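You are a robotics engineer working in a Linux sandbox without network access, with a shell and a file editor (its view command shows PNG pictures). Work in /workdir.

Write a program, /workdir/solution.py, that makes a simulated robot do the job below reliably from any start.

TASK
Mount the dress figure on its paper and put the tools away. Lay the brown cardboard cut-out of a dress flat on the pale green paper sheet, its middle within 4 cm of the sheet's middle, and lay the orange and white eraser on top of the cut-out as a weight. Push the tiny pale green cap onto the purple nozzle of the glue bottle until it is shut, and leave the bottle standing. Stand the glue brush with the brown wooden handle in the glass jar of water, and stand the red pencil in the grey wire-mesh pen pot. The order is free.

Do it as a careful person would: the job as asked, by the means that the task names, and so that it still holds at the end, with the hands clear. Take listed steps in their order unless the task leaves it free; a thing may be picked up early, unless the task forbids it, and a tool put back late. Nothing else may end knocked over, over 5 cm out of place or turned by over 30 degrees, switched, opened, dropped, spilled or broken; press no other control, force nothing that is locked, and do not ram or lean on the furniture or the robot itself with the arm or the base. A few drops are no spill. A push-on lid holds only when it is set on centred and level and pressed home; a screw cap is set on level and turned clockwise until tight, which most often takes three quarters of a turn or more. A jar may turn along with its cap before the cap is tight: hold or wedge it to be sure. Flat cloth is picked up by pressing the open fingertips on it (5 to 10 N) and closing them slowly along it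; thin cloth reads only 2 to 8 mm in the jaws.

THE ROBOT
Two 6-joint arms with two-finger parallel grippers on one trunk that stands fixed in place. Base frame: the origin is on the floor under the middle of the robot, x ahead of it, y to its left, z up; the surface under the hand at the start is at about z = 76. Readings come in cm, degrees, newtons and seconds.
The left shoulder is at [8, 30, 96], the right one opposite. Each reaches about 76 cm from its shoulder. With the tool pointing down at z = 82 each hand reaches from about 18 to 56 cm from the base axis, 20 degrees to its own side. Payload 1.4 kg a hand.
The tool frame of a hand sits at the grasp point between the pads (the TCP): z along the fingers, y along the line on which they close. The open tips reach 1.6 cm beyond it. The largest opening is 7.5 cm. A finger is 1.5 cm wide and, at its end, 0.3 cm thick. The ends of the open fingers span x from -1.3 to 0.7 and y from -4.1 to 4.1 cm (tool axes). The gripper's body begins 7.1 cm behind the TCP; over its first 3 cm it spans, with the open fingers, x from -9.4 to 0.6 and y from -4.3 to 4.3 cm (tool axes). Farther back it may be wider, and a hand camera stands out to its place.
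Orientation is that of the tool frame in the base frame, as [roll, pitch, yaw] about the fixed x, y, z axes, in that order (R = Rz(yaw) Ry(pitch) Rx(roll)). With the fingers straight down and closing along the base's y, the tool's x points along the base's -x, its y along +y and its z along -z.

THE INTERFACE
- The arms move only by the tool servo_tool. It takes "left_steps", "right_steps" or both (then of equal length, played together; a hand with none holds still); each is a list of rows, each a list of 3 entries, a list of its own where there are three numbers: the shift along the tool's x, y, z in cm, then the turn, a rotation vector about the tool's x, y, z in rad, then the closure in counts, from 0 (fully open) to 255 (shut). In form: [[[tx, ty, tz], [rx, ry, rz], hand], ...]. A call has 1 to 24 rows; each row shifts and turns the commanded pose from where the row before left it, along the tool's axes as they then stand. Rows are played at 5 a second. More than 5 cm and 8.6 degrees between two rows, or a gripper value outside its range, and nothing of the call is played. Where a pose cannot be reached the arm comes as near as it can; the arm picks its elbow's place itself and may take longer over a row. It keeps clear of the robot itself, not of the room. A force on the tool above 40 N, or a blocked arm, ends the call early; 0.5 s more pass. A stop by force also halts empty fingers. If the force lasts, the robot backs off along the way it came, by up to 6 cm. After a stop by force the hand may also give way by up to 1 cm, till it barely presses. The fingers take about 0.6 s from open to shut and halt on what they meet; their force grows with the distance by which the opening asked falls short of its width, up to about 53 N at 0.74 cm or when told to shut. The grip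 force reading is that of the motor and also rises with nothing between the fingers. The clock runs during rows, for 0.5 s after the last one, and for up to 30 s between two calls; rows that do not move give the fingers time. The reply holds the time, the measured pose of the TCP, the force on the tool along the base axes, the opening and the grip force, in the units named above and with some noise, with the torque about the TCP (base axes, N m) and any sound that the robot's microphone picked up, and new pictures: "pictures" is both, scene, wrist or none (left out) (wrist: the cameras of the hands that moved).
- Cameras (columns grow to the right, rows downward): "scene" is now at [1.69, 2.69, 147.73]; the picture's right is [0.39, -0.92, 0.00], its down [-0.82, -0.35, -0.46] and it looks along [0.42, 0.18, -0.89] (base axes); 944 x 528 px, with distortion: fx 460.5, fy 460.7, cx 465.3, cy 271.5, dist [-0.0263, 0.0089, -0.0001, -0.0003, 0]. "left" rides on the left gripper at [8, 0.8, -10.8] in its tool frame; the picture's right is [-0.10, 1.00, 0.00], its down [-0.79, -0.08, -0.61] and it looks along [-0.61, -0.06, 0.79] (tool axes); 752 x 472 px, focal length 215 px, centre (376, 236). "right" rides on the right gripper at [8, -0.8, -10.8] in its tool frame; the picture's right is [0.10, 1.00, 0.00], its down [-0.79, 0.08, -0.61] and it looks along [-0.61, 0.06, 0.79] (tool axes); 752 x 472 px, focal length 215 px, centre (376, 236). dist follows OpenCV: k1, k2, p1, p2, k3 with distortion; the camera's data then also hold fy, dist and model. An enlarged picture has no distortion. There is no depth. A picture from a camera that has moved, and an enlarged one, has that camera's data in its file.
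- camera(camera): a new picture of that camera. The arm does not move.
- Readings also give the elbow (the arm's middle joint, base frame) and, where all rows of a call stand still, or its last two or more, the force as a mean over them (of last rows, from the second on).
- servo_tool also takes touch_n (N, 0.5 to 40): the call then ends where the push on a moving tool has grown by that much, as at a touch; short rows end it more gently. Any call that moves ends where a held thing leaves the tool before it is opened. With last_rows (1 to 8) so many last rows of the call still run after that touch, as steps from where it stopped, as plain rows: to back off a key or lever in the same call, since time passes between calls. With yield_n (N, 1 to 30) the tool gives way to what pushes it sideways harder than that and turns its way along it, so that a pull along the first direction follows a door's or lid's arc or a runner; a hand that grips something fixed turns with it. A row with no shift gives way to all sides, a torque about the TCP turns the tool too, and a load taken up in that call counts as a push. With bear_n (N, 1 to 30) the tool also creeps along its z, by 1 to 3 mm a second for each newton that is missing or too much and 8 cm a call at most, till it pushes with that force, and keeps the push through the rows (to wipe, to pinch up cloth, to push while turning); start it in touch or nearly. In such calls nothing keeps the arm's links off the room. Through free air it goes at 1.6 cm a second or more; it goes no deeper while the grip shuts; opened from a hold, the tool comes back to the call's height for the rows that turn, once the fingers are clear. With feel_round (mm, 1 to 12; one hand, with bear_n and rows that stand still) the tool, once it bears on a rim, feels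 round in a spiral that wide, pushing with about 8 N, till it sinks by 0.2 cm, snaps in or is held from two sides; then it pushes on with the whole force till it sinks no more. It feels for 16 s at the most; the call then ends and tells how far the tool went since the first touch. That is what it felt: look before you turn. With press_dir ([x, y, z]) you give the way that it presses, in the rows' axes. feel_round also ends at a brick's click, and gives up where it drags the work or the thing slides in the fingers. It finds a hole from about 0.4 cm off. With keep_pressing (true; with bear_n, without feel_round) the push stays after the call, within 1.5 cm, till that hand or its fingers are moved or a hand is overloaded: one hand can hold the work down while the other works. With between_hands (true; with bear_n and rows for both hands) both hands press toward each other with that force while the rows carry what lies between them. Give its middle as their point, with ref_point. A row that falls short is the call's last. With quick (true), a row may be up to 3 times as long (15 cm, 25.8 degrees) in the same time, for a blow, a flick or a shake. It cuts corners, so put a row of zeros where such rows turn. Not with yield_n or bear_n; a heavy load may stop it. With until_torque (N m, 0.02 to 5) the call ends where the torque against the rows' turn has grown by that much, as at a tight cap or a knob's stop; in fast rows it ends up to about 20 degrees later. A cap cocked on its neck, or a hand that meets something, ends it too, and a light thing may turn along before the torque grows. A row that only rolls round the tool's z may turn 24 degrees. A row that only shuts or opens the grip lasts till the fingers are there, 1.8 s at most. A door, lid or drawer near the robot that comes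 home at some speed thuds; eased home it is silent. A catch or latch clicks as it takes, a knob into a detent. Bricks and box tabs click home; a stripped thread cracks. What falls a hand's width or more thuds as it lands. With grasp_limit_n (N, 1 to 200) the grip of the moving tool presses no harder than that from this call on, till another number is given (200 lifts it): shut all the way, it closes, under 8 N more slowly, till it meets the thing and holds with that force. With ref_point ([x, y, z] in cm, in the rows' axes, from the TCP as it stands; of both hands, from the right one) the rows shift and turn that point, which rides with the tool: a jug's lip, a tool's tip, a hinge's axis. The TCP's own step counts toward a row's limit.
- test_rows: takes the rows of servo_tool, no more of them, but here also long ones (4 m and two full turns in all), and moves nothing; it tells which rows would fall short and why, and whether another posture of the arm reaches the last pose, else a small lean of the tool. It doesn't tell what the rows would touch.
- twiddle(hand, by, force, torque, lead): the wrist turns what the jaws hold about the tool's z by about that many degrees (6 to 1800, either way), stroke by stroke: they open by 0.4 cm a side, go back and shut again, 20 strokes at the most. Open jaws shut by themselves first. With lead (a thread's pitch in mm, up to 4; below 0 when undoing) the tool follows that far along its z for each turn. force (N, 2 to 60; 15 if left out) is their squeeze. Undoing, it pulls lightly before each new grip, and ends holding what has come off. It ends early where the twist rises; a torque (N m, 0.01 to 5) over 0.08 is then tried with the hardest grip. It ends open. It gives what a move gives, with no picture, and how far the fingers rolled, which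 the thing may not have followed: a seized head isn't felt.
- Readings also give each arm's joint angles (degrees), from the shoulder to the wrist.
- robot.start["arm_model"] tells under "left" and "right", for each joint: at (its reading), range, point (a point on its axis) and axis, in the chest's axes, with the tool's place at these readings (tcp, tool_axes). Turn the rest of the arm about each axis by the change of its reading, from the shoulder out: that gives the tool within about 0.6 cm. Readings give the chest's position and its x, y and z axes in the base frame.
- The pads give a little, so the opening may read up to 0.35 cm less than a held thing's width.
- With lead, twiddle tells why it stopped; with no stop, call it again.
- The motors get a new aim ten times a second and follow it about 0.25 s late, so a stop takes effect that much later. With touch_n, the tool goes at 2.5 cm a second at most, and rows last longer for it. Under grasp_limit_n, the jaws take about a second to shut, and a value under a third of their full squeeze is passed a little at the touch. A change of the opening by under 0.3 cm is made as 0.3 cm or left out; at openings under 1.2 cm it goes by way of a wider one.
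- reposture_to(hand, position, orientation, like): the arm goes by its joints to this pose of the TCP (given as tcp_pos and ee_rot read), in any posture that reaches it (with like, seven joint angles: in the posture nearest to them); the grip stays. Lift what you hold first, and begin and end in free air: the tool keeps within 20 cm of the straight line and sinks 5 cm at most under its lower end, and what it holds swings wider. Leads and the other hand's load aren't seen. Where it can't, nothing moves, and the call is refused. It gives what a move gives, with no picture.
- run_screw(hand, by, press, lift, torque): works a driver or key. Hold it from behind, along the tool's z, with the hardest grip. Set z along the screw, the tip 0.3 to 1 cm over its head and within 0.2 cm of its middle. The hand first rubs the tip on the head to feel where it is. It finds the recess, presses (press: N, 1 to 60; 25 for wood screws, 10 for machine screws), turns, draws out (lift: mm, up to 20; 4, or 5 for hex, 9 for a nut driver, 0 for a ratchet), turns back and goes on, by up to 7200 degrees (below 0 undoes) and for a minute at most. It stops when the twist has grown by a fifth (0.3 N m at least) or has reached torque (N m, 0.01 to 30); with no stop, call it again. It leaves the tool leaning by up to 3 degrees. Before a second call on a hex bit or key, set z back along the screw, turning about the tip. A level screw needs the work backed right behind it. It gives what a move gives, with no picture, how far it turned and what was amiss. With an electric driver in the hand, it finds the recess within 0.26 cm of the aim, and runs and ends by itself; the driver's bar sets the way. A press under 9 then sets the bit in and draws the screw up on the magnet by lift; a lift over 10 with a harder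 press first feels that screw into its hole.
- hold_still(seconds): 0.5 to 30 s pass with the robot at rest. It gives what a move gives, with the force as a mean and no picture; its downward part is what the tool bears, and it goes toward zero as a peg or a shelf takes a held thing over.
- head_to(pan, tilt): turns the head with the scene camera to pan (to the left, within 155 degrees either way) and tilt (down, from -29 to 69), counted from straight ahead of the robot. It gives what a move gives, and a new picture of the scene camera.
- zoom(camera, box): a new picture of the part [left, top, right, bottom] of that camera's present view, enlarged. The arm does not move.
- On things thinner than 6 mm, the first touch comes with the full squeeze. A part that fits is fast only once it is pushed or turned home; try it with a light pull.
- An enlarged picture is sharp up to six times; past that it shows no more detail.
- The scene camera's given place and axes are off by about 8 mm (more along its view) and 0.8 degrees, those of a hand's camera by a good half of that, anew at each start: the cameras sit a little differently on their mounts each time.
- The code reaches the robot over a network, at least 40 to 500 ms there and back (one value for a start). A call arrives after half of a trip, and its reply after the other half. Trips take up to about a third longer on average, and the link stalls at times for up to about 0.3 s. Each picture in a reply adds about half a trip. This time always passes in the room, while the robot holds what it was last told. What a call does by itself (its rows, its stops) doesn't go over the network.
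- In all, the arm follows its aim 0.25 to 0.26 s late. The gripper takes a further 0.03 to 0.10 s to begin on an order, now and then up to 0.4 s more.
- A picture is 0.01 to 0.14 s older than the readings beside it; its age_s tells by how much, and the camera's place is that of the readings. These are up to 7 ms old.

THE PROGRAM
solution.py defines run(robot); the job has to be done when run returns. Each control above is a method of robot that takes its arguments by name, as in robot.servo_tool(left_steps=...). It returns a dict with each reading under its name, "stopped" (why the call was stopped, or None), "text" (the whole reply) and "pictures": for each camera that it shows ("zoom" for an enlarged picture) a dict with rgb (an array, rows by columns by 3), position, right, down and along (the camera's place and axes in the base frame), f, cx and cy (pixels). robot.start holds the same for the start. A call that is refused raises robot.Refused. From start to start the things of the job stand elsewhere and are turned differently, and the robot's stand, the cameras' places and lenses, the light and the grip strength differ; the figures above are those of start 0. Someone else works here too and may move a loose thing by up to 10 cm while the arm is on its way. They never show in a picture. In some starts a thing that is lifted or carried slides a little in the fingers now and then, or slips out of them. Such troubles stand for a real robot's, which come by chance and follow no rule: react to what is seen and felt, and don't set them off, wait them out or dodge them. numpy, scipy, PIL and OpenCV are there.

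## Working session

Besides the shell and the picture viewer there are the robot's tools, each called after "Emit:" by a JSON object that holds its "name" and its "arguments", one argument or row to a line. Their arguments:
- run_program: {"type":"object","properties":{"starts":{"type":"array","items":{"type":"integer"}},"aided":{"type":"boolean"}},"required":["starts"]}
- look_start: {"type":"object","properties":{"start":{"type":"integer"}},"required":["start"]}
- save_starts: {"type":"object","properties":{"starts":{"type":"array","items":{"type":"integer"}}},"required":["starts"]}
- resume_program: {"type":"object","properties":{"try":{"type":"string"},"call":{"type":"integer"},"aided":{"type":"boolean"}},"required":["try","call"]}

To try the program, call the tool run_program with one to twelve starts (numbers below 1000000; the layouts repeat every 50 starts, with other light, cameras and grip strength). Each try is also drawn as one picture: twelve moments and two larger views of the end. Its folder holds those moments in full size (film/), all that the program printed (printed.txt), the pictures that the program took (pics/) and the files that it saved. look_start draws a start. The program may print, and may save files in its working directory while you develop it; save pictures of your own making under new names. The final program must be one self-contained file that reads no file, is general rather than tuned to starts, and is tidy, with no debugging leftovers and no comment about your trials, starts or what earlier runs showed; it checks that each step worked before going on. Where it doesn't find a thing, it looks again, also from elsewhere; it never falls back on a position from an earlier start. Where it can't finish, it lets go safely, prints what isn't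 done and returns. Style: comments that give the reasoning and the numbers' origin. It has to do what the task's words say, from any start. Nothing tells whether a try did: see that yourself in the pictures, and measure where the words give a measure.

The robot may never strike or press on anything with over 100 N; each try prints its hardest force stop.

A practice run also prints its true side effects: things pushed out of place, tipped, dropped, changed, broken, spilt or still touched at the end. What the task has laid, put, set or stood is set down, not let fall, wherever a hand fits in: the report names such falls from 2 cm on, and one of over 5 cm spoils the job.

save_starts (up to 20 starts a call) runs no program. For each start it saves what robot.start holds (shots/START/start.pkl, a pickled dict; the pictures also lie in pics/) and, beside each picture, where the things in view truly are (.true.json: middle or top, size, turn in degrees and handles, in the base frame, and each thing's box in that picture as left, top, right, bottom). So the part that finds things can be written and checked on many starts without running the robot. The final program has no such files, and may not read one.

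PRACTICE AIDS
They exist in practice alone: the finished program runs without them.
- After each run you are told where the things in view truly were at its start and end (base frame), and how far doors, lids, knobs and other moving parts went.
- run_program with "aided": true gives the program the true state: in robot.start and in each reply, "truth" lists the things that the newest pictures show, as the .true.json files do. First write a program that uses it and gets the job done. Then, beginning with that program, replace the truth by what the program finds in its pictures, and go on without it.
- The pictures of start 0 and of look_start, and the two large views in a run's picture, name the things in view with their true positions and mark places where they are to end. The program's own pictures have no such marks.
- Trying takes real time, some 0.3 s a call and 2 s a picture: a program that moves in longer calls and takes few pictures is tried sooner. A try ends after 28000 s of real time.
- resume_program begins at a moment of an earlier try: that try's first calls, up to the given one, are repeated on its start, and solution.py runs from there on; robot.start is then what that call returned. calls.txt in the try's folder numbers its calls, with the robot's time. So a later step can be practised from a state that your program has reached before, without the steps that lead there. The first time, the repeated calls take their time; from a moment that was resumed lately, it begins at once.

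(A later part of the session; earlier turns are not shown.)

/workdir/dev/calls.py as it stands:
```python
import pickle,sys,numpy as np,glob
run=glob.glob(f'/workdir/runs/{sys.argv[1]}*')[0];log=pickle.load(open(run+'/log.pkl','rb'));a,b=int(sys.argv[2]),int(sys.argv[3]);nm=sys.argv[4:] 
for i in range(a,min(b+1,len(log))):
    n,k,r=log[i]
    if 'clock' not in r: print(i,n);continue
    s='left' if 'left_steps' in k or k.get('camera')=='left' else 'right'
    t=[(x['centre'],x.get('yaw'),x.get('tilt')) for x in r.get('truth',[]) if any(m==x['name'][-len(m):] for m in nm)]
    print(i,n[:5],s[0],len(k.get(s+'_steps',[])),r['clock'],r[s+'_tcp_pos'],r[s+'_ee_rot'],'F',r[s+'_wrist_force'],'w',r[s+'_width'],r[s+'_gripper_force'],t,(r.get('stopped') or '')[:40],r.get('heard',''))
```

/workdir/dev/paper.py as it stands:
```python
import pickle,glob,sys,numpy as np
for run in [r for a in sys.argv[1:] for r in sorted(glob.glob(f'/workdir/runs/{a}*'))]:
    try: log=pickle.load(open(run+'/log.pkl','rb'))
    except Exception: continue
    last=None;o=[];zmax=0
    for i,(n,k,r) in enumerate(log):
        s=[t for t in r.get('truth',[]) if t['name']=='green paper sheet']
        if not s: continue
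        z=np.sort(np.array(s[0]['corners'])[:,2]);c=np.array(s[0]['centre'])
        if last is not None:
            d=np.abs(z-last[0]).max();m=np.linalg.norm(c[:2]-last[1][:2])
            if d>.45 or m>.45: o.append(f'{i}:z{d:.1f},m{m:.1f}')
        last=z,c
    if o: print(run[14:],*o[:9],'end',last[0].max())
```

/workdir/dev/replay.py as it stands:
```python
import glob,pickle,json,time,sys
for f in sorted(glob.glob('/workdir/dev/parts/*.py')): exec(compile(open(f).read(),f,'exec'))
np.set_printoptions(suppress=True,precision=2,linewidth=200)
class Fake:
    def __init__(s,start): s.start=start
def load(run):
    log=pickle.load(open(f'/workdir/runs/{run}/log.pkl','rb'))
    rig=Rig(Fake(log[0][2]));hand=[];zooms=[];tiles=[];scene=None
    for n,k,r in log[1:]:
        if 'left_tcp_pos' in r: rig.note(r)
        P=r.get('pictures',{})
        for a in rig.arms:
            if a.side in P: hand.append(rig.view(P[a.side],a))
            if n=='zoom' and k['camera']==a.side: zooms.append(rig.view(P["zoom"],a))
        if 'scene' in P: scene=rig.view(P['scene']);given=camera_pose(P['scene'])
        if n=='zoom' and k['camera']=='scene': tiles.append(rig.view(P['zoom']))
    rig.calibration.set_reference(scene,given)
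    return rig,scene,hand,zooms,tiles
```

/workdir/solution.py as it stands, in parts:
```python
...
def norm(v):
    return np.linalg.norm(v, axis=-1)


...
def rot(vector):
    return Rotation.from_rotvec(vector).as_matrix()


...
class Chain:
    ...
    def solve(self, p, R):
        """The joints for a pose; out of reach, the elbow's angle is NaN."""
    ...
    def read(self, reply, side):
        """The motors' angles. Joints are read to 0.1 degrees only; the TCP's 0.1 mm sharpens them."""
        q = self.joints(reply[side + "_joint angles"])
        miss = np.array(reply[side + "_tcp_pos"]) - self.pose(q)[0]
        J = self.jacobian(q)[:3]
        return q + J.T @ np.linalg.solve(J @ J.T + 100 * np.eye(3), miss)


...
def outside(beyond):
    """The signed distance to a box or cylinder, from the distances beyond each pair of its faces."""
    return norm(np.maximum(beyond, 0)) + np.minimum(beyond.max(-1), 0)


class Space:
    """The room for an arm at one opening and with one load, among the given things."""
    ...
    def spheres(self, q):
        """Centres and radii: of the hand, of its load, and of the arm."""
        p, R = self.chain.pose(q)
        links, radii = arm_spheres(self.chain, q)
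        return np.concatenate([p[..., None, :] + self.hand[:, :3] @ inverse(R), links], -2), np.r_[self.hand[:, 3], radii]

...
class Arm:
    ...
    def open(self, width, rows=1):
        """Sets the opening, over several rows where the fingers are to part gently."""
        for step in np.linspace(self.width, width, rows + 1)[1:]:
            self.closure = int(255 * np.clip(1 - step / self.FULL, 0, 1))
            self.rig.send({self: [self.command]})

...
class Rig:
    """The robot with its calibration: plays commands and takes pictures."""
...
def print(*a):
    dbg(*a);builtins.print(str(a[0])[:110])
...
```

Emit:
{"name": "run_program", "arguments": {
  "starts": [478,479,480,481,482,483,484,485,486,487,492],
  "aided": true
}}

```text
start 478: the program ran to its end; ended at 335 s after 159 calls; force stops 0; side effects: none; picture: runs/037_start478/film.png
truly, at the start (base frame, cm): cardboard dress cut-out middle [51.8, -21.8, 76.2], turned -11.0 degrees; green paper sheet middle [34.0, -12.0, 76.2], its own corners [[23.1, 2.6, 76.1], [23.9, -27.0, 77.0], [44.9, -26.3, 77.4], [44.1, 3.1, 76.1]], 100% lying open; eraser middle [57.8, -7.2, 76.6], turned 178.0 degrees; glue bottle middle [44.4, 7.8, 82.4], turned 44.0 degrees; glue brush middle [49.4, 33.9, 76.6], turned -147.0 degrees; brush water jar middle [56.8, 1.0, 80.4], turned -16.0 degrees; pencil middle [52.3, 21.1, 76.4], turned 162.0 degrees; pen pot middle [57.0, 11.0, 80.9], turned -90.0 degrees; glue bottle cap middle [38.0, 10.0, 77.1], turned -90.0 degrees; masking tape roll middle [65.0, 35.0, 76.9], turned -90.0 degrees; rolled paper rose middle [57.0, -53.5, 76.6], turned -90.0 degrees; cardboard base middle [34.9, 59.8, 76.5], turned 0.0 degrees; rolled paper rose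 middle [63.5, -52.5, 76.6], turned -90.0 degrees; rolled paper rose middle [61.5, -57.5, 76.6], turned -90.0 degrees; lake photo middle [56.5, 61.5, 76.1], its own corners [[51.3, 64.1, 76.0], [52.1, 57.7, 76.0], [61.7, 58.9, 76.0], [60.9, 65.3, 76.0]], 100% lying open; photo frame middle [77.6, 26.6, 76.5], turned -90.0 degrees
truly, at the end (base frame, cm): cardboard dress cut-out middle [33.7, -12.1, 76.2], turned -90.0 degrees; green paper sheet middle [34.0, -11.9, 76.1], its own corners [[23.1, 2.6, 76.1], [23.9, -26.9, 77.0], [44.9, -26.3, 77.4], [44.1, 3.1, 76.1]], 100% lying open; eraser middle [32.2, -13.2, 76.9], turned -111.0 degrees; glue bottle middle [44.4, 7.8, 82.4], turned 44.0 degrees; glue brush middle [55.7, -0.8, 84.3], turned 67.0 degrees; brush water jar middle [56.8, 1.0, 80.4], turned -16.0 degrees; pencil middle [55.9, 12.3, 83.6], turned 148.0 degrees; pen pot middle [57.0, 11.0, 80.9], turned -90.0 degrees; cardboard base middle [34.9, 59.8, 76.5], turned 0.0 degrees
truly, parts that move: glue gun switch slides from 0 (shut) to 7 (open) mm: 0 at the start, 0 to 0 on the way, 0 at the end; glue gun stand turns from 0 (shut) to 95 (open) degrees: 0.2 at the start, 0.2 to 0.2 on the way, 0.2 at the end; printer power key slides from 0 (shut) to 2 (open) mm: -0 at the start, -0 to -0 on the way, -0 at the end
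Looking again: the brush is not to be seen from above
Done: all five steps are checked.

start 479: the program ran to its end; ended at 360 s after 188 calls; force stops 0; side effects: none; picture: runs/037_start479/film.png
truly, at the start (base frame, cm): cardboard dress cut-out middle [21.9, -42.9, 76.2], turned -147.0 degrees; green paper sheet middle [12.0, -21.9, 76.2], its own corners [[14.6, -3.9, 76.1], [-5.7, -25.4, 77.0], [9.6, -39.7, 77.4], [29.9, -18.4, 76.1]], 100% lying open; eraser middle [40.4, -49.0, 76.6], turned -130.0 degrees; glue bottle middle [37.8, -8.1, 82.4], turned -159.0 degrees; glue brush middle [59.8, 1.2, 76.6], turned 61.0 degrees; brush water jar middle [32.0, -26.7, 80.4], turned -57.0 degrees; pencil middle [39.7, 2.6, 76.4], turned 120.0 degrees; pen pot middle [43.7, -36.1, 80.9], turned 39.0 degrees; glue bottle cap middle [30.4, -9.2, 77.1], turned -135.0 degrees; cardboard base middle [63.5, 28.2, 76.5], turned -45.0 degrees; photo frame middle [70.1, -25.5, 76.5], turned -135.0 degrees; masking tape roll middle [67.2, -10.6, 76.9], turned -135.0 degrees; printer print key middle [77.2, -47.7, 79.1], slid to -0.0 (shut 0.0, open 0.2); printer cord middle [71.1, -58.9, 76.5]; ruler middle [29.3, -71.8, 76.1], turned -136.0 degrees; lake photo middle [79.9, 14.1, 76.1], its own corners [[78.0, 19.6, 76.0], [74.1, 14.6, 76.0], [81.8, 8.6, 76.0], [85.7, 13.7, 76.0]], 100% lying open
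truly, at the end (base frame, cm): cardboard dress cut-out middle [15.2, -22.0, 76.2], turned 111.0 degrees; green paper sheet middle [12.1, -21.9, 76.1], its own corners [[14.7, -3.9, 76.1], [-5.7, -25.3, 77.0], [9.6, -39.7, 77.4], [29.9, -18.4, 76.2]], 100% lying open; eraser middle [19.2, -20.7, 76.9], turned 7.0 degrees; glue bottle middle [37.8, -8.2, 82.4], turned -159.0 degrees; glue brush middle [33.9, -25.8, 84.3], turned -164.0 degrees; brush water jar middle [32.0, -26.7, 80.4], turned -57.0 degrees; pencil middle [44.3, -34.6, 83.6], turned 48.0 degrees; pen pot middle [43.7, -36.1, 80.9], turned 40.0 degrees; rolled paper rose middle [4.2, -71.4, 76.6], turned -135.0 degrees; rolled paper rose middle [-1.1, -67.5, 76.6], turned -135.0 degrees; wooden star middle [9.8, -76.5, 76.2], turned -125.0 degrees; ruler middle [29.3, -71.8, 76.1], turned -136.0 degrees; rolled paper rose middle [-0.7, -73.5, 76.6], turned -135.0 degrees; wooden heart middle [14.6, -80.5, 76.2], turned -115.0 degrees; wooden star middle [4.9, -79.4, 76.2], turned -95.0 degrees; glue gun switch middle [33.0, -84.4, 87.0], slid to 0.0 (shut 0.0, open 0.7)
truly, parts that move: printer print key slides from 0 (shut) to 2 (open) mm: -0 at the start, -0 to -0 on the way, -0 at the end; printer power key slides from 0 (shut) to 2 (open) mm: -0 at the start, -0 to -0 on the way, -0 at the end; printer lid turns from 0 (shut) to 105 (open) degrees: -0 at the start, -0 to -0 on the way, -0 at the end; glue gun switch slides from 0 (shut) to 7 (open) mm: 0 at the start, 0 to 0 on the way, 0 at the end; glue gun stand turns from 0 (shut) to 95 (open) degrees: 0.2 at the start, 0.2 to 0.2 on the way, 0.2 at the end; glue gun trigger slides from 0 (shut) to 11 (open) mm: -0 at the start, -0 to -0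 on the way, -0 at the end
Done: all five steps are checked.

start 480: the program ran to its end; ended at 483 s after 221 calls; force stops 0; side effects: none; picture: runs/037_start480/film.png
truly, at the start (base frame, cm): cardboard dress cut-out middle [54.9, -23.8, 76.2], turned -118.0 degrees; green paper sheet middle [34.0, -12.0, 76.2], its own corners [[23.1, 2.6, 76.1], [23.9, -27.0, 77.0], [44.9, -26.3, 77.4], [44.1, 3.1, 76.1]], 100% lying open; eraser middle [63.4, -14.5, 76.6], turned 12.0 degrees; glue bottle middle [55.9, 8.7, 82.4], turned 103.0 degrees; glue brush middle [30.7, 28.3, 76.6], turned -28.0 degrees; brush water jar middle [53.4, -0.8, 80.4], turned 144.0 degrees; pencil middle [45.7, 25.4, 76.4], turned -104.0 degrees; pen pot middle [68.4, 5.9, 80.9], turned -110.0 degrees; glue bottle cap middle [38.0, 10.0, 77.1], turned -90.0 degrees; masking tape roll middle [65.0, 35.0, 76.9], turned -90.0 degrees; rolled paper rose middle [57.0, -53.5, 76.6], turned -90.0 degrees; cardboard base middle [34.9, 59.8, 76.5], turned 0.0 degrees; rolled paper rose middle [63.5, -52.5, 76.6], turned -90.0 degrees; rolled paper rose middle [61.5, -57.5, 76.6], turned -90.0 degrees; lake photo middle [56.5, 61.5, 76.1], its own corners [[51.3, 64.1, 76.0], [52.1, 57.7, 76.0], [61.7, 58.9, 76.0], [60.9, 65.3, 76.0]], 100% lying open; photo frame middle [77.6, 26.6, 76.5], turned -90.0 degrees
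truly, at the end (base frame, cm): cardboard dress cut-out middle [34.5, -11.8, 76.2], turned -61.0 degrees; green paper sheet middle [34.0, -11.9, 76.1], its own corners [[23.1, 2.6, 76.1], [23.9, -26.9, 77.0], [44.9, -26.2, 77.4], [44.1, 3.2, 76.1]], 100% lying open; eraser middle [34.3, -12.8, 77.0], turned -33.0 degrees; glue bottle middle [55.9, 8.7, 82.4], turned 103.0 degrees; glue brush middle [53.9, -2.8, 84.3], turned 108.0 degrees; brush water jar middle [53.4, -0.8, 80.4], turned 144.0 degrees; pencil middle [69.4, 4.8, 83.5], turned 131.0 degrees; pen pot middle [68.4, 5.9, 80.9], turned -110.0 degrees; cardboard base middle [34.9, 59.8, 76.5], turned 0.0 degrees
truly, parts that move: glue gun stand turns from 0 (shut) to 95 (open) degrees: 0.2 at the start, 0.2 to 0.2 on the way, 0.2 at the end; printer print key slides from 0 (shut) to 2 (open) mm: -0 at the start, -0 to -0 on the way, -0 at the end; printer power key slides from 0 (shut) to 2 (open) mm: -0 at the start, -0 to -0 on the way, -0 at the end; printer lid turns from 0 (shut) to 105 (open) degrees: -0 at the start, -0 to -0 on the way, -0 at the end
Looking again: stopped in row 8 (left hand): the held thing left the tool; the commanded pose is now the measu
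Done: all five steps are checked.

start 481: the program ran to its end; ended at 292 s after 154 calls; force stops 0; side effects: none; picture: runs/037_start481/film.png
truly, at the start (base frame, cm): cardboard dress cut-out middle [49.5, -17.0, 76.2], turned -109.0 degrees; green paper sheet middle [29.0, -17.0, 76.2], its own corners [[18.1, -2.4, 76.1], [18.9, -32.0, 77.0], [39.9, -31.3, 77.4], [39.1, -1.9, 76.1]], 100% lying open; eraser middle [63.6, -23.9, 76.6], turned -34.0 degrees; glue bottle middle [53.2, 8.0, 82.4], turned 68.0 degrees; glue brush middle [44.8, 33.7, 76.6], turned -136.0 degrees; brush water jar middle [48.4, -6.0, 80.4], turned -153.0 degrees; pencil middle [34.0, 15.0, 76.4], turned 146.0 degrees; pen pot middle [62.3, 0.5, 80.9], turned -161.0 degrees; masking tape roll middle [60.0, 30.0, 76.9], turned -90.0 degrees; glue bottle cap middle [33.0, 5.0, 77.1], turned -90.0 degrees; cardboard base middle [29.9, 54.8, 76.5], turned 0.0 degrees; lake photo middle [51.5, 56.5, 76.1], its own corners [[46.3, 59.1, 76.0], [47.1, 52.7, 76.0], [56.7, 53.9, 76.0], [55.9, 60.3, 76.0]], 100% lying open; rolled paper rose middle [52.0, -58.5, 76.6], turned -90.0 degrees; cardboard strut middle [65.0, 51.0, 76.2], turned -102.0 degrees; rolled paper rose middle [58.5, -57.5, 76.6], turned -90.0 degrees; photo frame middle [72.6, 21.6, 76.5], turned -90.0 degrees
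truly, at the end (base frame, cm): cardboard dress cut-out middle [28.7, -17.2, 76.2], turned -91.0 degrees; green paper sheet middle [29.0, -17.0, 76.1], its own corners [[18.1, -2.4, 76.1], [18.9, -32.0, 77.0], [39.9, -31.3, 77.4], [39.1, -1.9, 76.1]], 100% lying open; eraser middle [27.4, -16.5, 76.9], turned 119.0 degrees; glue bottle middle [53.0, 8.1, 82.4], turned 68.0 degrees; glue brush middle [48.9, -8.0, 84.3], turned 100.0 degrees; brush water jar middle [48.4, -6.0, 80.4], turned -153.0 degrees; pencil middle [62.8, -1.0, 83.5], turned 99.0 degrees; pen pot middle [62.3, 0.5, 80.9], turned -161.0 degrees; cardboard base middle [29.9, 54.8, 76.5], turned 0.0 degrees; lake photo middle [51.5, 56.5, 76.1], its own corners [[46.3, 59.1, 76.0], [47.1, 52.7, 76.0], [56.7, 53.9, 76.0], [55.9, 60.3, 76.0]], 100% lying open; rolled paper rose middle [52.0, -58.5, 76.6], turned -90.0 degrees; poppies photo middle [52.5, 66.0, 76.2], its own corners [[48.2, 69.9, 76.0], [47.2, 63.6, 76.0], [56.8, 62.1, 76.0], [57.8, 68.4, 76.0]], 100% lying open
truly, parts that move: printer power key slides from 0 (shut) to 2 (open) mm: -0 at the start, -0 to -0 on the way, -0 at the end; glue gun stand turns from 0 (shut) to 95 (open) degrees: 0.2 at the start, 0.2 to 0.2 on the way, 0.2 at the end; glue gun trigger slides from 0 (shut) to 11 (open) mm: -0 at the start, -0 to -0 on the way, -0 at the end; printer print key slides from 0 (shut) to 2 (open) mm: -0 at the start, -0 to -0 on the way, -0 at the end; printer lid turns from 0 (shut) to 105 (open) degrees: -0 at the start, -0 to -0 on the way, -0 at the end
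Looking again: the pencil is not to be seen from above
Done: all five steps are checked.

start 482: the program ran to its end; ended at 264 s after 147 calls; force stops 0; side effects: none; picture: runs/037_start482/film.png
truly, at the start (base frame, cm): cardboard dress cut-out middle [50.3, -20.0, 76.2], turned 2.0 degrees; green paper sheet middle [29.0, -12.0, 76.2], its own corners [[18.1, 2.6, 76.1], [18.9, -27.0, 77.0], [39.9, -26.3, 77.4], [39.1, 3.1, 76.1]], 100% lying open; eraser middle [64.5, -11.4, 76.6], turned -6.0 degrees; glue bottle middle [31.8, 15.5, 82.4], turned -66.0 degrees; glue brush middle [44.1, 44.4, 76.6], turned -128.0 degrees; brush water jar middle [56.0, 0.0, 80.4], turned -116.0 degrees; pencil middle [48.6, 23.8, 76.4], turned -10.0 degrees; pen pot middle [57.1, 14.0, 80.9], turned 116.0 degrees; masking tape roll middle [60.0, 35.0, 76.9], turned -90.0 degrees; glue bottle cap middle [33.0, 10.0, 77.1], turned -90.0 degrees; rolled paper rose middle [52.0, -53.5, 76.6], turned -90.0 degrees; rolled paper rose middle [58.5, -52.5, 76.6], turned -90.0 degrees; cardboard base middle [29.9, 59.8, 76.5], turned 0.0 degrees; rolled paper rose middle [56.5, -57.5, 76.6], turned -90.0 degrees; photo frame middle [72.6, 26.6, 76.5], turned -90.0 degrees; lake photo middle [51.5, 61.5, 76.1], its own corners [[46.3, 64.1, 76.0], [47.1, 57.7, 76.0], [56.7, 58.9, 76.0], [55.9, 65.3, 76.0]], 100% lying open
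truly, at the end (base frame, cm): cardboard dress cut-out middle [28.8, -12.0, 76.2], turned -90.0 degrees; green paper sheet middle [29.0, -12.0, 76.1], its own corners [[18.1, 2.6, 76.1], [18.9, -27.0, 77.0], [39.9, -26.3, 77.4], [39.1, 3.1, 76.1]], 100% lying open; eraser middle [27.3, -11.5, 76.9], turned 129.0 degrees; glue bottle middle [31.9, 15.5, 82.4], turned -66.0 degrees; glue brush middle [58.2, 0.5, 84.6], turned -171.0 degrees; brush water jar middle [56.0, 0.0, 80.4], turned -116.0 degrees; pencil middle [56.0, 12.9, 83.5], turned 33.0 degrees; pen pot middle [57.1, 14.0, 80.9], turned 116.0 degrees; cardboard base middle [29.9, 59.8, 76.5], turned 0.0 degrees; lake photo middle [51.5, 61.5, 76.1], its own corners [[46.3, 64.1, 76.0], [47.1, 57.7, 76.0], [56.7, 58.9, 76.0], [55.9, 65.3, 76.0]], 100% lying open
truly, parts that move: glue gun switch slides from 0 (shut) to 7 (open) mm: 0 at the start, 0 to 0 on the way, 0 at the end; glue gun stand turns from 0 (shut) to 95 (open) degrees: 0.2 at the start, 0.2 to 0.2 on the way, 0.2 at the end; printer power key slides from 0 (shut) to 2 (open) mm: -0 at the start, -0 to -0 on the way, -0 at the end; glue gun trigger slides from 0 (shut) to 11 (open) mm: -0 at the start, -0 to -0 on the way, -0 at the end; printer print key slides from 0 (shut) to 2 (open) mm: -0 at the start, -0 to -0 on the way, -0 at the end
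Done: all five steps are checked.

start 483: the program ran to its end; ended at 364 s after 167 calls; force stops 0; side effects: none; picture: runs/037_start483/film.png
truly, at the start (base frame, cm): cardboard dress cut-out middle [60.0, -16.7, 76.2], turned -82.0 degrees; green paper sheet middle [34.0, -12.0, 76.2], its own corners [[23.1, 2.6, 76.1], [23.9, -27.0, 77.0], [44.9, -26.3, 77.4], [44.1, 3.1, 76.1]], 100% lying open; eraser middle [67.6, -7.1, 76.6], turned 29.0 degrees; glue bottle middle [48.5, 2.3, 82.4], turned 103.0 degrees; glue brush middle [44.4, 37.7, 76.6], turned -148.0 degrees; brush water jar middle [59.2, -6.1, 80.4], turned 96.0 degrees; pencil middle [37.7, 19.3, 76.4], turned -142.0 degrees; pen pot middle [51.7, 19.9, 80.9], turned 135.0 degrees; glue bottle cap middle [38.0, 10.0, 77.1], turned -90.0 degrees; masking tape roll middle [65.0, 35.0, 76.9], turned -90.0 degrees; rolled paper rose middle [57.0, -53.5, 76.6], turned -90.0 degrees; cardboard base middle [34.9, 59.8, 76.5], turned 0.0 degrees; rolled paper rose middle [63.5, -52.5, 76.6], turned -90.0 degrees; rolled paper rose middle [61.5, -57.5, 76.6], turned -90.0 degrees; lake photo middle [56.5, 61.5, 76.1], its own corners [[51.3, 64.1, 76.0], [52.1, 57.7, 76.0], [61.7, 58.9, 76.0], [60.9, 65.3, 76.0]], 100% lying open; photo frame middle [77.6, 26.6, 76.5], turned -90.0 degrees
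truly, at the end (base frame, cm): cardboard dress cut-out middle [34.2, -10.4, 76.2], turned -2.0 degrees; green paper sheet middle [34.0, -11.3, 76.1], its own corners [[23.2, 3.3, 76.1], [23.9, -26.2, 77.1], [44.8, -25.7, 77.4], [44.2, 3.8, 76.1]], 100% lying open; eraser middle [33.8, -11.4, 76.9], turned 95.0 degrees; glue bottle middle [48.5, 2.3, 82.4], turned 103.0 degrees; glue brush middle [59.9, -8.0, 84.3], turned 110.0 degrees; brush water jar middle [59.2, -6.1, 80.4], turned 96.0 degrees; pencil middle [52.3, 18.5, 83.6], turned -73.0 degrees; pen pot middle [51.7, 19.9, 80.9], turned 135.0 degrees; cardboard base middle [34.9, 59.8, 76.5], turned 0.0 degrees
truly, parts that move: glue gun stand turns from 0 (shut) to 95 (open) degrees: 0.2 at the start, 0.2 to 0.2 on the way, 0.2 at the end; printer print key slides from 0 (shut) to 2 (open) mm: -0 at the start, -0 to -0 on the way, -0 at the end; glue gun trigger slides from 0 (shut) to 11 (open) mm: -0 at the start, -0 to -0 on the way, -0 at the end; glue gun switch slides from 0 (shut) to 7 (open) mm: 0 at the start, 0 to 0 on the way, 0 at the end
Done: all five steps are checked.

start 484: the program ran to its end; ended at 377 s after 183 calls; force stops 0; side effects: none; picture: runs/037_start484/film.png
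truly, at the start (base frame, cm): cardboard dress cut-out middle [55.0, -26.6, 76.2], turned -145.0 degrees; green paper sheet middle [34.0, -17.0, 76.2], its own corners [[23.1, -2.4, 76.1], [23.9, -32.0, 77.0], [44.9, -31.3, 77.4], [44.1, -1.9, 76.1]], 100% lying open; eraser middle [72.1, -20.8, 76.6], turned -80.0 degrees; glue bottle middle [49.6, 9.5, 82.4], turned 80.0 degrees; glue brush middle [46.1, 34.2, 76.6], turned -4.0 degrees; brush water jar middle [50.7, -2.0, 80.4], turned 63.0 degrees; pencil middle [44.9, 18.6, 76.4], turned 160.0 degrees; pen pot middle [67.4, -0.1, 80.9], turned -77.0 degrees; glue bottle cap middle [38.0, 5.0, 77.1], turned -90.0 degrees; masking tape roll middle [65.0, 30.0, 76.9], turned -90.0 degrees; cardboard base middle [34.9, 54.8, 76.5], turned 0.0 degrees; lake photo middle [56.5, 56.5, 76.1], its own corners [[51.3, 59.1, 76.0], [52.1, 52.7, 76.0], [61.7, 53.9, 76.0], [60.9, 60.3, 76.0]], 100% lying open; rolled paper rose middle [57.0, -58.5, 76.6], turned -90.0 degrees; rolled paper rose middle [63.5, -57.5, 76.6], turned -90.0 degrees; cardboard strut middle [70.0, 51.0, 76.2], turned -102.0 degrees; photo frame middle [77.6, 21.6, 76.5], turned -90.0 degrees
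truly, at the end (base frame, cm): cardboard dress cut-out middle [33.6, -17.2, 76.2], turned 10.0 degrees; green paper sheet middle [34.0, -17.0, 76.1], its own corners [[23.1, -2.4, 76.1], [23.9, -32.0, 77.0], [44.9, -31.3, 77.4], [44.1, -1.9, 76.1]], 100% lying open; eraser middle [33.6, -16.9, 76.9], turned 100.0 degrees; glue bottle middle [49.6, 9.5, 82.4], turned 80.0 degrees; glue brush middle [52.6, -0.3, 85.4], turned -145.0 degrees; brush water jar middle [50.7, -2.0, 80.4], turned 63.0 degrees; pencil middle [68.5, -1.1, 83.4], turned 133.0 degrees; pen pot middle [67.4, -0.1, 80.9], turned -77.0 degrees; cardboard base middle [34.9, 54.8, 76.5], turned 0.0 degrees
truly, parts that move: glue gun stand turns from 0 (shut) to 95 (open) degrees: 0.2 at the start, 0.2 to 0.2 on the way, 0.2 at the end; glue gun trigger slides from 0 (shut) to 11 (open) mm: -0 at the start, -0 to -0 on the way, -0 at the end; printer print key slides from 0 (shut) to 2 (open) mm: -0 at the start, -0 to -0 on the way, -0 at the end; printer lid turns from 0 (shut) to 105 (open) degrees: -0 at the start, -0 to -0 on the way, -0 at the end
Done: all five steps are checked.

start 485: the program ran to its end; ended at 346 s after 180 calls; force stops 0; side effects: none; picture: runs/037_start485/film.png
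truly, at the start (base frame, cm): cardboard dress cut-out middle [46.8, -22.5, 76.2], turned 180.0 degrees; green paper sheet middle [29.0, -17.0, 76.2], its own corners [[18.1, -2.4, 76.1], [18.9, -32.0, 77.0], [39.9, -31.3, 77.4], [39.1, -1.9, 76.1]], 100% lying open; eraser middle [47.3, -10.0, 76.6], turned 51.0 degrees; glue bottle middle [43.3, 3.2, 82.4], turned -165.0 degrees; glue brush middle [45.1, 18.5, 76.6], turned 92.0 degrees; brush water jar middle [56.3, -4.2, 80.4], turned 34.0 degrees; pencil middle [38.1, 23.0, 76.4], turned 116.0 degrees; pen pot middle [57.2, 7.6, 80.9], turned 121.0 degrees; masking tape roll middle [60.0, 30.0, 76.9], turned -90.0 degrees; glue bottle cap middle [33.0, 5.0, 77.1], turned -90.0 degrees; cardboard base middle [29.9, 54.8, 76.5], turned 0.0 degrees; lake photo middle [51.5, 56.5, 76.1], its own corners [[46.3, 59.1, 76.0], [47.1, 52.7, 76.0], [56.7, 53.9, 76.0], [55.9, 60.3, 76.0]], 100% lying open; rolled paper rose middle [52.0, -58.5, 76.6], turned -90.0 degrees; cardboard strut middle [65.0, 51.0, 76.2], turned -102.0 degrees; rolled paper rose middle [58.5, -57.5, 76.6], turned -90.0 degrees; photo frame middle [72.6, 21.6, 76.5], turned -90.0 degrees
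truly, at the end (base frame, cm): cardboard dress cut-out middle [28.6, -17.2, 76.2], turned 41.0 degrees; green paper sheet middle [28.9, -16.9, 76.1], its own corners [[17.8, -2.6, 76.2], [19.1, -32.1, 77.0], [40.0, -31.1, 77.4], [38.8, -1.7, 76.1]], 100% lying open; eraser middle [28.7, -17.2, 77.0], turned 119.0 degrees; glue bottle middle [43.3, 3.2, 82.4], turned -165.0 degrees; glue brush middle [58.3, -4.4, 84.3], turned 174.0 degrees; brush water jar middle [56.3, -4.2, 80.4], turned 34.0 degrees; pencil middle [56.0, 6.6, 83.6], turned -136.0 degrees; pen pot middle [57.2, 7.6, 80.9], turned 121.0 degrees; cardboard base middle [29.9, 54.8, 76.5], turned 0.0 degrees; lake photo middle [51.5, 56.5, 76.1], its own corners [[46.3, 59.1, 76.0], [47.1, 52.7, 76.0], [56.7, 53.9, 76.0], [55.9, 60.3, 76.0]], 100% lying open
truly, parts that move: printer power key slides from 0 (shut) to 2 (open) mm: -0 at the start, -0 to -0 on the way, -0 at the end; printer print key slides from 0 (shut) to 2 (open) mm: -0 at the start, -0 to -0 on the way, -0 at the end; printer lid turns from 0 (shut) to 105 (open) degrees: -0 at the start, -0 to -0 on the way, -0 at the end
Done: all five steps are checked.

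start 486: the program ran to its end; ended at 304 s after 151 calls; force stops 0; side effects: none; picture: runs/037_start486/film.png
truly, at the start (base frame, cm): cardboard dress cut-out middle [45.8, -32.3, 76.2], turned -8.0 degrees; green paper sheet middle [24.0, -17.0, 76.2], its own corners [[13.1, -2.4, 76.1], [13.9, -32.0, 77.0], [34.9, -31.3, 77.4], [34.1, -1.9, 76.1]], 100% lying open; eraser middle [54.1, -15.6, 76.6], turned -13.0 degrees; glue bottle middle [38.6, -3.2, 82.4], turned -78.0 degrees; glue brush middle [39.4, 36.6, 76.6], turned 136.0 degrees; brush water jar middle [48.6, -4.2, 80.4], turned 121.0 degrees; pencil middle [34.9, 12.4, 76.4], turned 111.0 degrees; pen pot middle [46.5, 9.1, 80.9], turned -46.0 degrees; masking tape roll middle [55.0, 30.0, 76.9], turned -90.0 degrees; lake photo middle [46.5, 56.5, 76.1], its own corners [[41.3, 59.1, 76.0], [42.1, 52.7, 76.0], [51.7, 53.9, 76.0], [50.9, 60.3, 76.0]], 100% lying open; glue bottle cap middle [28.0, 5.0, 77.1], turned -90.0 degrees; cardboard strut middle [60.0, 51.0, 76.2], turned -102.0 degrees; cardboard base middle [24.9, 54.8, 76.5], turned 0.0 degrees; photo frame middle [67.6, 21.6, 76.5], turned -90.0 degrees; rolled paper rose middle [47.0, -58.5, 76.6], turned -90.0 degrees; rolled paper rose middle [53.5, -57.5, 76.6], turned -90.0 degrees
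truly, at the end (base frame, cm): cardboard dress cut-out middle [24.2, -17.3, 76.2], turned -20.0 degrees; green paper sheet middle [24.0, -17.0, 76.1], its own corners [[13.1, -2.4, 76.1], [13.9, -32.0, 77.0], [34.9, -31.3, 77.4], [34.1, -1.9, 76.2]], 100% lying open; eraser middle [24.3, -17.0, 76.9], turned 70.0 degrees; glue bottle middle [38.5, -3.3, 82.4], turned -79.0 degrees; glue brush middle [50.6, -4.2, 84.3], turned -175.0 degrees; brush water jar middle [48.6, -4.2, 80.4], turned 121.0 degrees; pencil middle [46.0, 7.6, 83.6], turned -103.0 degrees; pen pot middle [46.5, 9.1, 80.9], turned -46.0 degrees; cardboard base middle [24.9, 54.8, 76.5], turned 0.0 degrees; rolled paper rose middle [47.0, -58.5, 76.6], turned -90.0 degrees; lake photo middle [46.5, 56.5, 76.1], its own corners [[41.3, 59.1, 76.0], [42.1, 52.7, 76.0], [51.7, 53.9, 76.0], [50.9, 60.3, 76.0]], 100% lying open; poppies photo middle [47.5, 66.0, 76.2], its own corners [[43.2, 69.9, 76.0], [42.2, 63.6, 76.0], [51.8, 62.1, 76.0], [52.8, 68.4, 76.0]], 100% lying open; rolled paper rose middle [51.5, -62.5, 76.6], turned -90.0 degrees
truly, parts that move: printer power key slides from 0 (shut) to 2 (open) mm: -0 at the start, -0 to -0 on the way, -0 at the end; printer print key slides from 0 (shut) to 2 (open) mm: -0 at the start, -0 to -0 on the way, -0 at the end; glue gun stand turns from 0 (shut) to 95 (open) degrees: 0.2 at the start, 0.2 to 0.2 on the way, 0.2 at the end; glue stick in the gun slides from 0 (shut) to 52 (open) mm: 0 at the start, 0 to 0 on the way, 0 at the end; glue gun switch slides from 0 (shut) to 7 (open) mm: 0 at the start, 0 to 0 on the way, 0 at the end
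Done: all five steps are checked.

start 487: the program ran to its end; ended at 403 s after 188 calls; force stops 0; side effects: none; picture: runs/037_start487/film.png
truly, at the start (base frame, cm): cardboard dress cut-out middle [51.3, -32.4, 76.2], turned -37.0 degrees; green paper sheet middle [29.0, -17.0, 76.2], its own corners [[18.1, -2.4, 76.1], [18.9, -32.0, 77.0], [39.9, -31.3, 77.4], [39.1, -1.9, 76.1]], 100% lying open; eraser middle [57.6, -8.9, 76.6], turned 12.0 degrees; glue bottle middle [42.0, 1.5, 82.4], turned -59.0 degrees; glue brush middle [42.7, 23.2, 76.6], turned 95.0 degrees; brush water jar middle [46.5, -18.7, 80.4], turned -4.0 degrees; pencil middle [25.8, 13.6, 76.4], turned -68.0 degrees; pen pot middle [52.1, 8.6, 80.9], turned 97.0 degrees; masking tape roll middle [60.0, 30.0, 76.9], turned -90.0 degrees; glue bottle cap middle [33.0, 5.0, 77.1], turned -90.0 degrees; cardboard base middle [29.9, 54.8, 76.5], turned 0.0 degrees; lake photo middle [51.5, 56.5, 76.1], its own corners [[46.3, 59.1, 76.0], [47.1, 52.7, 76.0], [56.7, 53.9, 76.0], [55.9, 60.3, 76.0]], 100% lying open; rolled paper rose middle [52.0, -58.5, 76.6], turned -90.0 degrees; cardboard strut middle [65.0, 51.0, 76.2], turned -102.0 degrees; rolled paper rose middle [58.5, -57.5, 76.6], turned -90.0 degrees; photo frame middle [72.6, 21.6, 76.5], turned -90.0 degrees
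truly, at the end (base frame, cm): cardboard dress cut-out middle [28.6, -17.2, 76.2], turned 30.0 degrees; green paper sheet middle [29.0, -17.0, 76.1], its own corners [[18.1, -2.4, 76.2], [18.9, -32.0, 77.0], [39.9, -31.3, 77.4], [39.1, -1.9, 76.1]], 100% lying open; eraser middle [29.1, -18.4, 76.9], turned -65.0 degrees; glue bottle middle [41.8, 1.7, 82.4], turned -58.0 degrees; glue brush middle [46.1, -20.7, 84.3], turned 81.0 degrees; brush water jar middle [46.5, -18.7, 80.4], turned -4.0 degrees; pencil middle [51.7, 7.1, 83.6], turned -106.0 degrees; pen pot middle [52.1, 8.6, 80.9], turned 97.0 degrees; cardboard base middle [29.9, 54.8, 76.5], turned 0.0 degrees; lake photo middle [51.5, 56.5, 76.1], its own corners [[46.3, 59.1, 76.0], [47.1, 52.7, 76.0], [56.7, 53.9, 76.0], [55.9, 60.3, 76.0]], 100% lying open; rolled paper rose middle [52.0, -58.5, 76.6], turned -90.0 degrees
truly, parts that move: printer power key slides from 0 (shut) to 2 (open) mm: -0 at the start, -0 to -0 on the way, -0 at the end; glue gun switch slides from 0 (shut) to 7 (open) mm: 0 at the start, 0 to 0 on the way, 0 at the end; printer print key slides from 0 (shut) to 2 (open) mm: -0 at the start, -0 to -0 on the way, -0 at the end
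Looking again: stopped in row 6 (right hand): the held thing left the tool; the commanded pose is now the meas
Done: all five steps are checked.

start 492: the program ran to its end; ended at 407 s after 173 calls; force stops 0; side effects: none; picture: runs/037_start492/film.png
truly, at the start (base frame, cm): cardboard dress cut-out middle [58.5, -19.6, 76.2], turned -93.0 degrees; green paper sheet middle [34.0, -7.0, 76.2], its own corners [[23.1, 7.6, 76.1], [23.9, -22.0, 77.0], [44.9, -21.3, 77.4], [44.1, 8.1, 76.1]], 100% lying open; eraser middle [71.0, 1.5, 76.6], turned -89.0 degrees; glue bottle middle [49.6, 14.6, 82.4], turned 9.0 degrees; glue brush middle [50.8, 36.7, 76.6], turned 76.0 degrees; brush water jar middle [52.0, 4.9, 80.4], turned -57.0 degrees; pencil middle [40.8, 35.4, 76.4], turned -57.0 degrees; pen pot middle [66.3, 14.9, 80.9], turned -70.0 degrees; glue bottle cap middle [38.0, 15.0, 77.1], turned -90.0 degrees; rolled paper rose middle [57.0, -48.5, 76.6], turned -90.0 degrees; masking tape roll middle [65.0, 40.0, 76.9], turned -90.0 degrees; rolled paper rose middle [61.5, -52.5, 76.6], turned -90.0 degrees; cardboard base middle [34.9, 64.8, 76.5], turned 0.0 degrees; wooden star middle [71.0, -47.2, 76.2], turned -80.0 degrees; wooden star middle [69.6, -52.6, 76.2], turned -50.0 degrees; photo frame middle [77.6, 31.6, 76.5], turned -90.0 degrees
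truly, at the end (base frame, cm): cardboard dress cut-out middle [33.7, -7.4, 76.2], turned -50.0 degrees; green paper sheet middle [34.0, -7.0, 76.1], its own corners [[23.1, 7.6, 76.1], [23.9, -22.0, 77.0], [44.9, -21.3, 77.4], [44.1, 8.1, 76.1]], 100% lying open; eraser middle [34.0, -7.6, 77.0], turned 20.0 degrees; glue bottle middle [49.5, 14.6, 82.4], turned 9.0 degrees; glue brush middle [54.0, 5.5, 84.3], turned -166.0 degrees; brush water jar middle [52.0, 4.9, 80.4], turned -57.0 degrees; pencil middle [71.8, 19.9, 83.5], turned 166.0 degrees; pen pot middle [70.2, 20.1, 80.9], turned -71.0 degrees; cardboard base middle [34.9, 64.8, 76.5], turned 0.0 degrees
truly, parts that move: glue gun stand turns from 0 (shut) to 95 (open) degrees: 0.2 at the start, 0.2 to 0.2 on the way, 0.2 at the end; glue gun trigger slides from 0 (shut) to 11 (open) mm: -0 at the start, -0 to -0 on the way, -0 at the end; glue gun switch slides from 0 (shut) to 7 (open) mm: 0 at the start, 0 to 0 on the way, 0 at the end; glue stick in the gun slides from 0 (shut) to 52 (open) mm: 0 at the start, 0 to 0 on the way, 0 at the end; printer print key slides from 0 (shut) to 2 (open) mm: -0 at the start, -0 to -0 on the way, -0 at the end; printer power key slides from 0 (shut) to 2 (open) mm: -0 at the start, -0 to -0 on the way, -0 at the end; printer lid turns from 0 (shut) to 105 (open) degrees: -0 at the start, -0 to -0 on the way, -0 at the end
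Done: all five steps are checked.
```

```bash
cd /workdir; python3 dev/judge.py 037; python3 dev/paper.py 037; grep -E "brush" runs/037_start484/debug.txt | cut -c1-200; echo;  grep -E "pot|pencil" runs/037_start492/debug.txt | cut -c1-200
```

```text
037_start478 fig 0.4 t0 er [-1.5 -1.1] y69 m2.2 t0 snap True pencil z[76.3, 91.0] brush z[76.2, 92.4] {} F19 []
037_start479 fig 3.1 t0 er [-4.2  0.2] y-14 m0.4 t0 snap True pencil z[76.3, 90.9] brush z[76.2, 92.4] {} F18 []
037_start480 fig 0.5 t0 er [-0.7 -0.8] y-62 m2.2 t0 snap True pencil z[76.2, 90.7] brush z[76.2, 92.4] {} F19 []
037_start481 fig 0.4 t0 er [-1.3  0.7] y-60 m2.5 t0 snap True pencil z[76.3, 90.7] brush z[76.2, 92.4] {} F19 []
037_start482 fig 0.2 t0 er [-1.5  0.5] y-51 m2.8 t0 snap True pencil z[76.2, 90.8] brush z[76.1, 93.0] {} F15 []
037_start483 fig 0.9 t0 er [-1.   0.4] y7 m2.7 t0 snap True pencil z[76.3, 90.9] brush z[76.2, 92.4] {'sheet': 0.7} F19 []
037_start484 fig 0.4 t0 er [ 0.3 -0.1] y0 m2.6 t0 snap True pencil z[76.2, 90.7] brush z[76.3, 94.5] {} F17 []
037_start485 fig 0.4 t0 er [-0.1 -0.1] y-12 m2.7 t0 snap True pencil z[76.3, 91.0] brush z[76.2, 92.4] {} F17 []
037_start486 fig 0.4 t0 er [0.3 0. ] y0 m2.7 t0 snap True pencil z[76.3, 90.9] brush z[76.2, 92.4] {} F16 []
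037_start487 fig 0.4 t0 er [-1.3  0.2] y-5 m3.0 t0 snap True pencil z[76.3, 90.9] brush z[76.2, 92.4] {} F19 []
037_start492 fig 0.5 t0 er [ 0.1 -0.3] y-20 m2.4 t0 snap True pencil z[76.2, 90.7] brush z[76.2, 92.4] {'pot': 6.5} F19 []
037_start483 77:z0.1,m0.7 end 77.4
21    spot brush 11 True 0.98/0.89 [45.72 34.5  76.6 ] ([46.1, 34.2, 76.6], -4.0, 1)
147  plan StandIn brush 2.5 left
150    spot brush hand True 0.93/0.85 [45.72 34.22 76.6 ] ([46.1, 34.2, 76.6], -4.0, 1)
150   measure brush True
156 lifted brush l tilt19 w0.6 bel [45.74 34.4  81.12] true ([46.1, 34.3, 81.0], -4.0, 8) tgt (array([50.4 , -1.88, 76.  ]), ([50.7, -2.0, 80.4], 63.0, 0))
161   noslid brush obsc 0.20 [-0.59 -0.14  0.69] None
162   noslid brush obsc 1.02 [-0.29  0.05  0.56] None
168   noslid brush obsc 0.20 [-0.58 -0.09  0.65] None
169   noslid brush obsc 1.01 [-0.31  0.11  0.61] None
170 over brush l tilt60 w0.6 bel [51.09 -1.19 97.01] true ([51.4, -1.3, 96.4], -147.0, 86) tgt (array([50.32, -1.73, 76.  ]), ([50.7, -2.0, 80.4], 63.0, 0))
177   noslid brush obsc 1.07 [-0.54 -0.28  0.54] None
183    spot brush 1 True 0.68/0.60 [52.07 -0.18 85.58] ([52.6, -0.3, 85.4], -145.0, 77)

21    spot bottle 11 True 0.71/0.47 [50.45 15.02 76.  ] ([49.6, 14.6, 82.4], 9.0, 0)
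21    spot pot 11 True 0.81/0.75 [66.62 15.42 76.  ] ([66.3, 14.9, 80.9], -70.0, 0)
21    spot jar 11 True 0.63/0.54 [52.37  5.37 76.  ] ([52.0, 4.9, 80.4], -57.0, 0)
21    spot sheet 11 True 0.96/0.90 [34.34 -6.69 76.  ] ([34.0, -7.0, 76.2], None, None)
21    spot cut-out 11 True 0.92/0.87 [ 59.19 -19.14  76.  ] ([58.5, -19.6, 76.2], -93.0, 0)
21    spot eraser 11 True 0.96/0.88 [71.27  3.17 76.6 ] ([71.0, 1.5, 76.6], -89.0, 0)
21    spot pencil 11 True 1.00/0.97 [41.06 35.5  76.4 ] ([40.8, 35.4, 76.4], -57.0, 0)
21    spot brush 11 True 0.94/0.85 [50.78 37.31 76.6 ] ([50.8, 36.7, 76.6], 76.0, 1)
21    spot cap 11 True 0.94/0.81 [38.15 15.4  76.  ] 0.72/0.55 [84.24 34.69 76.75] ([38.0, 15.0, 77.1], -90.0, 0)
24    spot cut-out hand True 0.97/0.95 [ 59.23 -19.25  76.  ] ([58.5, -19.6, 76.2], -93.0, 0)
41    spot cut-out 1 True 0.93/0.86 [34.27 -7.1  76.05] ([33.8, -7.4, 76.3], -50.0, 0)
46    spot eraser hand True 0.89/0.37 [71.47  3.95 76.6 ] ([71.0, 1.5, 76.6], -89.0, 0)
55    spot pot 1 True 0.72/0.61 [70.42 20.77 76.  ] ([70.2, 20.1, 80.9], -71.0, 0)
55    spot eraser 1 True 0.87/0.68 [62.26 -3.03 76.6 ] ([62.4, -4.5, 76.6], -61.0, 0)
60    spot eraser hand True 1.00/0.98 [62.98 -2.68 76.6 ] ([62.4, -4.5, 76.6], -61.0, 0)
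69    spot eraser 1 True 0.91/0.73 [53.54 -7.65 76.6 ] ([53.7, -8.9, 76.6], -59.0, 0)
73    spot eraser hand True 1.00/1.00 [53.66 -7.47 76.6 ] ([53.7, -8.9, 76.6], -59.0, 0)
79    spot cut-out hand True 0.65/0.64 [34.04 -7.03 76.05] ([33.8, -7.4, 76.3], -50.0, 0)
88    spot eraser 1 True 0.89/0.68 [33.68 -7.93 76.95] ([34.0, -7.6, 77.0], 20.0, 0)
92    spot cap hand True 0.95/0.92 [38.17 15.38 76.  ] 0.93/0.60 [37.88 14.77 76.75] ([38.0, 15.0, 77.1], -90.0, 0)
101    spot bottle hand True 0.80/0.67 [49.8  15.22 76.  ] ([49.6, 14.6, 82.4], 9.0, 0)
112    spot bottle 1 True 0.52/0.34 [49.92 15.29 76.  ] ([49.5, 14.6, 82.4], 9.0, 0)
112  plan StandIn pencil 0.5 left
115    spot pencil hand True 1.00/0.92 [41.16 35.16 76.4 ] ([40.8, 35.4, 76.4], -57.0, 0)
115   measure pencil True
120 lifted pencil l tilt10 w0.59 bel [41.17 34.96 80.66] true ([40.7, 35.3, 80.6], -58.0, 2) tgt (array([70.42, 20.77, 76.  ]), ([70.2, 20.1, 80.9], -71.0, 0))
124   noslid pencil obsc 0.00 [ 0.03  0.65 -0.52] None
125    remains pot 1.01
125   measure pot True
125 over pencil l tilt62 w0.59 bel [71.63 20.25 97.28] true ([71.6, 19.6, 97.8], 161.0, 74) tgt (array([70.42, 20.77, 76.  ]), ([70.2, 20.1, 80.9], -71.0, 0))
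136    remains pot 0.93
138   noslid pencil obsc 0.20 [ 0.04  0.75 -0.54] None
143    spot pencil 1 True 0.70/0.57 [68.82 20.1  85.  ] ([71.8, 19.9, 83.5], 166.0, 55)
147    spot brush hand True 0.85/0.84 [50.78 37.34 76.6 ] ([50.8, 36.7, 76.6], 76.0, 1)
173    spot brush 1 True 0.79/0.68 [52.05  5.53 85.12] ([54.0, 5.5, 84.3], -166.0, 58)
```

```bash
cd /workdir; python3 dev/calls.py 037_start492 41 56 "pen pot" | cut -c1-200; cat dev/parts/*.py > solution.py; python3 -m pyflakes solution.py 2>&1 | head; awk 'length>122{print FILENAME": "FNR": "length}' solution.py; wc solution.py; grep -n -i -E "start [0-9]|trial|run [0-9]|debug|truth|open\(" solution.py | head
```

```text
41 camera
42 servo r 1 102.1 [13.88, -59.67, 99.03] [179.7, -0.6, 104.7] F [-0.1, 3.1, -1.3] w 0.0 8.5 [([66.3, 14.9, 80.9], -70.0, 0)]  
43 servo r 21 107.5 [48.08, -32.78, 99.37] [-171.0, 17.9, -115.9] F [-2.8, 0.2, -0.9] w 0.0 7.6 [([66.3, 14.9, 80.9], -70.0, 0)]  
44 servo r 21 112.6 [71.45, 3.26, 80.56] [-120.0, 8.4, -47.7] F [-2.3, -0.6, 2.4] w 0.0 7.6 [([70.2, 20.1, 80.9], -71.0, 0)]  
45 camera
46 zoom
47 servo r 5 115.8 [71.65, 3.04, 77.95] [-119.9, 8.3, -47.9] F [-13.5, -4.9, 4.8] w 0.0 7.6 [([70.2, 20.1, 80.9], -71.0, 0)]  
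48 servo r 9 118.4 [72.19, 3.25, 77.03] [-117.6, 7.4, -48.0] F [-10.4, -4.9, 4.5] w 0.0 7.9 [([70.2, 20.1, 80.9], -71.0, 0)]  
49 servo r 4 120.1 [72.1, 3.21, 76.9] [-118.1, 7.6, -48.1] F [-6.9, -3.4, 5.9] w 0.0 7.8 [([70.2, 20.1, 80.9], -71.0, 0)]  
50 servo r 22 125.4 [66.85, -0.42, 77.33] [-133.3, 21.0, -45.3] F [11.7, 5.3, -0.5] w 0.0 7.9 [([70.2, 20.1, 80.9], -71.0, 0)]  
51 servo r 21 130.5 [63.11, -2.81, 77.43] [-143.3, 29.9, -49.7] F [-1.5, 0.0, 3.9] w 0.0 7.3 [([70.2, 20.1, 80.9], -71.0, 0)]  
52 servo r 5 132.4 [63.37, -3.07, 80.8] [-143.5, 29.4, -50.1] F [-0.4, 0.4, -2.0] w 0.0 7.4 [([70.2, 20.1, 80.9], -71.0, 0)]  
53 servo r 18 137.2 [48.32, -47.94, 95.74] [-180.0, 24.4, -155.0] F [0.8, -1.0, -0.8] w 0.0 7.5 [([70.2, 20.1, 80.9], -71.0, 0)]  
54 servo r 17 141.6 [13.92, -59.71, 99.03] [-179.9, -0.3, 105.0] F [0.0, -3.0, 1.0] w 0.0 7.9 [([70.2, 20.1, 80.9], -71.0, 0)]  
55 camera
56 servo r 1 151.0 [13.9, -59.69, 99.04] [-179.9, -0.3, 104.9] F [0.9, -2.6, 0.8] w 0.0 7.0 [([70.2, 20.1, 80.9], -71.0, 0)]  
python3.13: No module named pyflakes
solution.py: 724: 126
solution.py: 996: 123
solution.py: 1208: 123
 1884 12861 98914 solution.py
999:    def open(self, width, rows=1):
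1237:        arm.open(arm.width + (1.4 if self.thing.shape.flat else 2.3), 2)
1355:        arm.open(self.grip.opening, 2)
1711:        arm.open(opening)
1859:                arm.open(min(arm.width + 2.5, arm.FULL), 2)
```

```bash
cd /workdir; cat > /tmp/g.py <<'E'
exec(open('/workdir/dev/t_plan.py').read().split("if __name__")[0])
log=pickle.load(open('/workdir/runs/037_start492/log.pkl','rb'))
class R_: start=log[0][2]
rig=Rig(R_);arm=rig.arms[1]
def pose(r): return np.array(r['right_tcp_pos']),Rotation.from_euler('xyz',r['right_ee_rot'],degrees=True).as_matrix()
p,R=pose(log[43][2]);out=[]
for sh,tu,_ in log[44][1]['right_steps']:
    p=p+R@sh;R=R@rot(tu);q=arm.nominal.solve(p,R)
    c,r=Space(arm,[],0).spheres(q)
    d=np.stack([np.abs(c[:,2]-80.9)-4.9,norm(c[:,:2]-[66.3,14.9])-4.1],-1)
    out.append((p.round(0).tolist(),round(float((outside(d)-r).min()),1)))
print(out)
E
python3 /tmp/g.py; sed -n '724p;996p;1208p' solution.py
```

```text
[([49.0, -30.0, 99.0], 42.0), ([49.0, -27.0, 100.0], 39.9), ([50.0, -25.0, 100.0], 37.9), ([50.0, -22.0, 100.0], 36.2), ([50.0, -19.0, 100.0], 34.4), ([50.0, -16.0, 100.0], 32.1), ([49.0, -13.0, 100.0], 30.0), ([49.0, -9.0, 101.0], 28.2), ([50.0, -7.0, 100.0], 25.8), ([53.0, -6.0, 99.0], 22.5), ([57.0, -4.0, 98.0], 19.3), ([60.0, -2.0, 97.0], 16.3), ([63.0, -1.0, 95.0], 13.5), ([66.0, 1.0, 94.0], 11.1), ([69.0, 2.0, 92.0], 9.4), ([71.0, 3.0, 90.0], 7.8), ([71.0, 3.0, 86.0], 5.6), ([71.0, 3.0, 83.0], 4.0), ([71.0, 3.0, 80.0], 3.9), ([71.0, 3.0, 79.0], 4.0), ([71.0, 3.0, 79.0], 4.0)]
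    spheres = [(x, 0, 0, r) for low, high, r in shape.bulk for x in np.linspace(low + r, high - r, 2 + int((high - low) / 3))]
            self.rig.send({self: list(np.linspace(self.command, q - self.offset + self.lead(-force * UP), 9)[1:])}, rest=2)
            + best_pose(space, swung(tools[best], self.rise, ahead / 2, yaw / 2), 0) for ahead, yaw in Space.EXITS], 0) / 2
```

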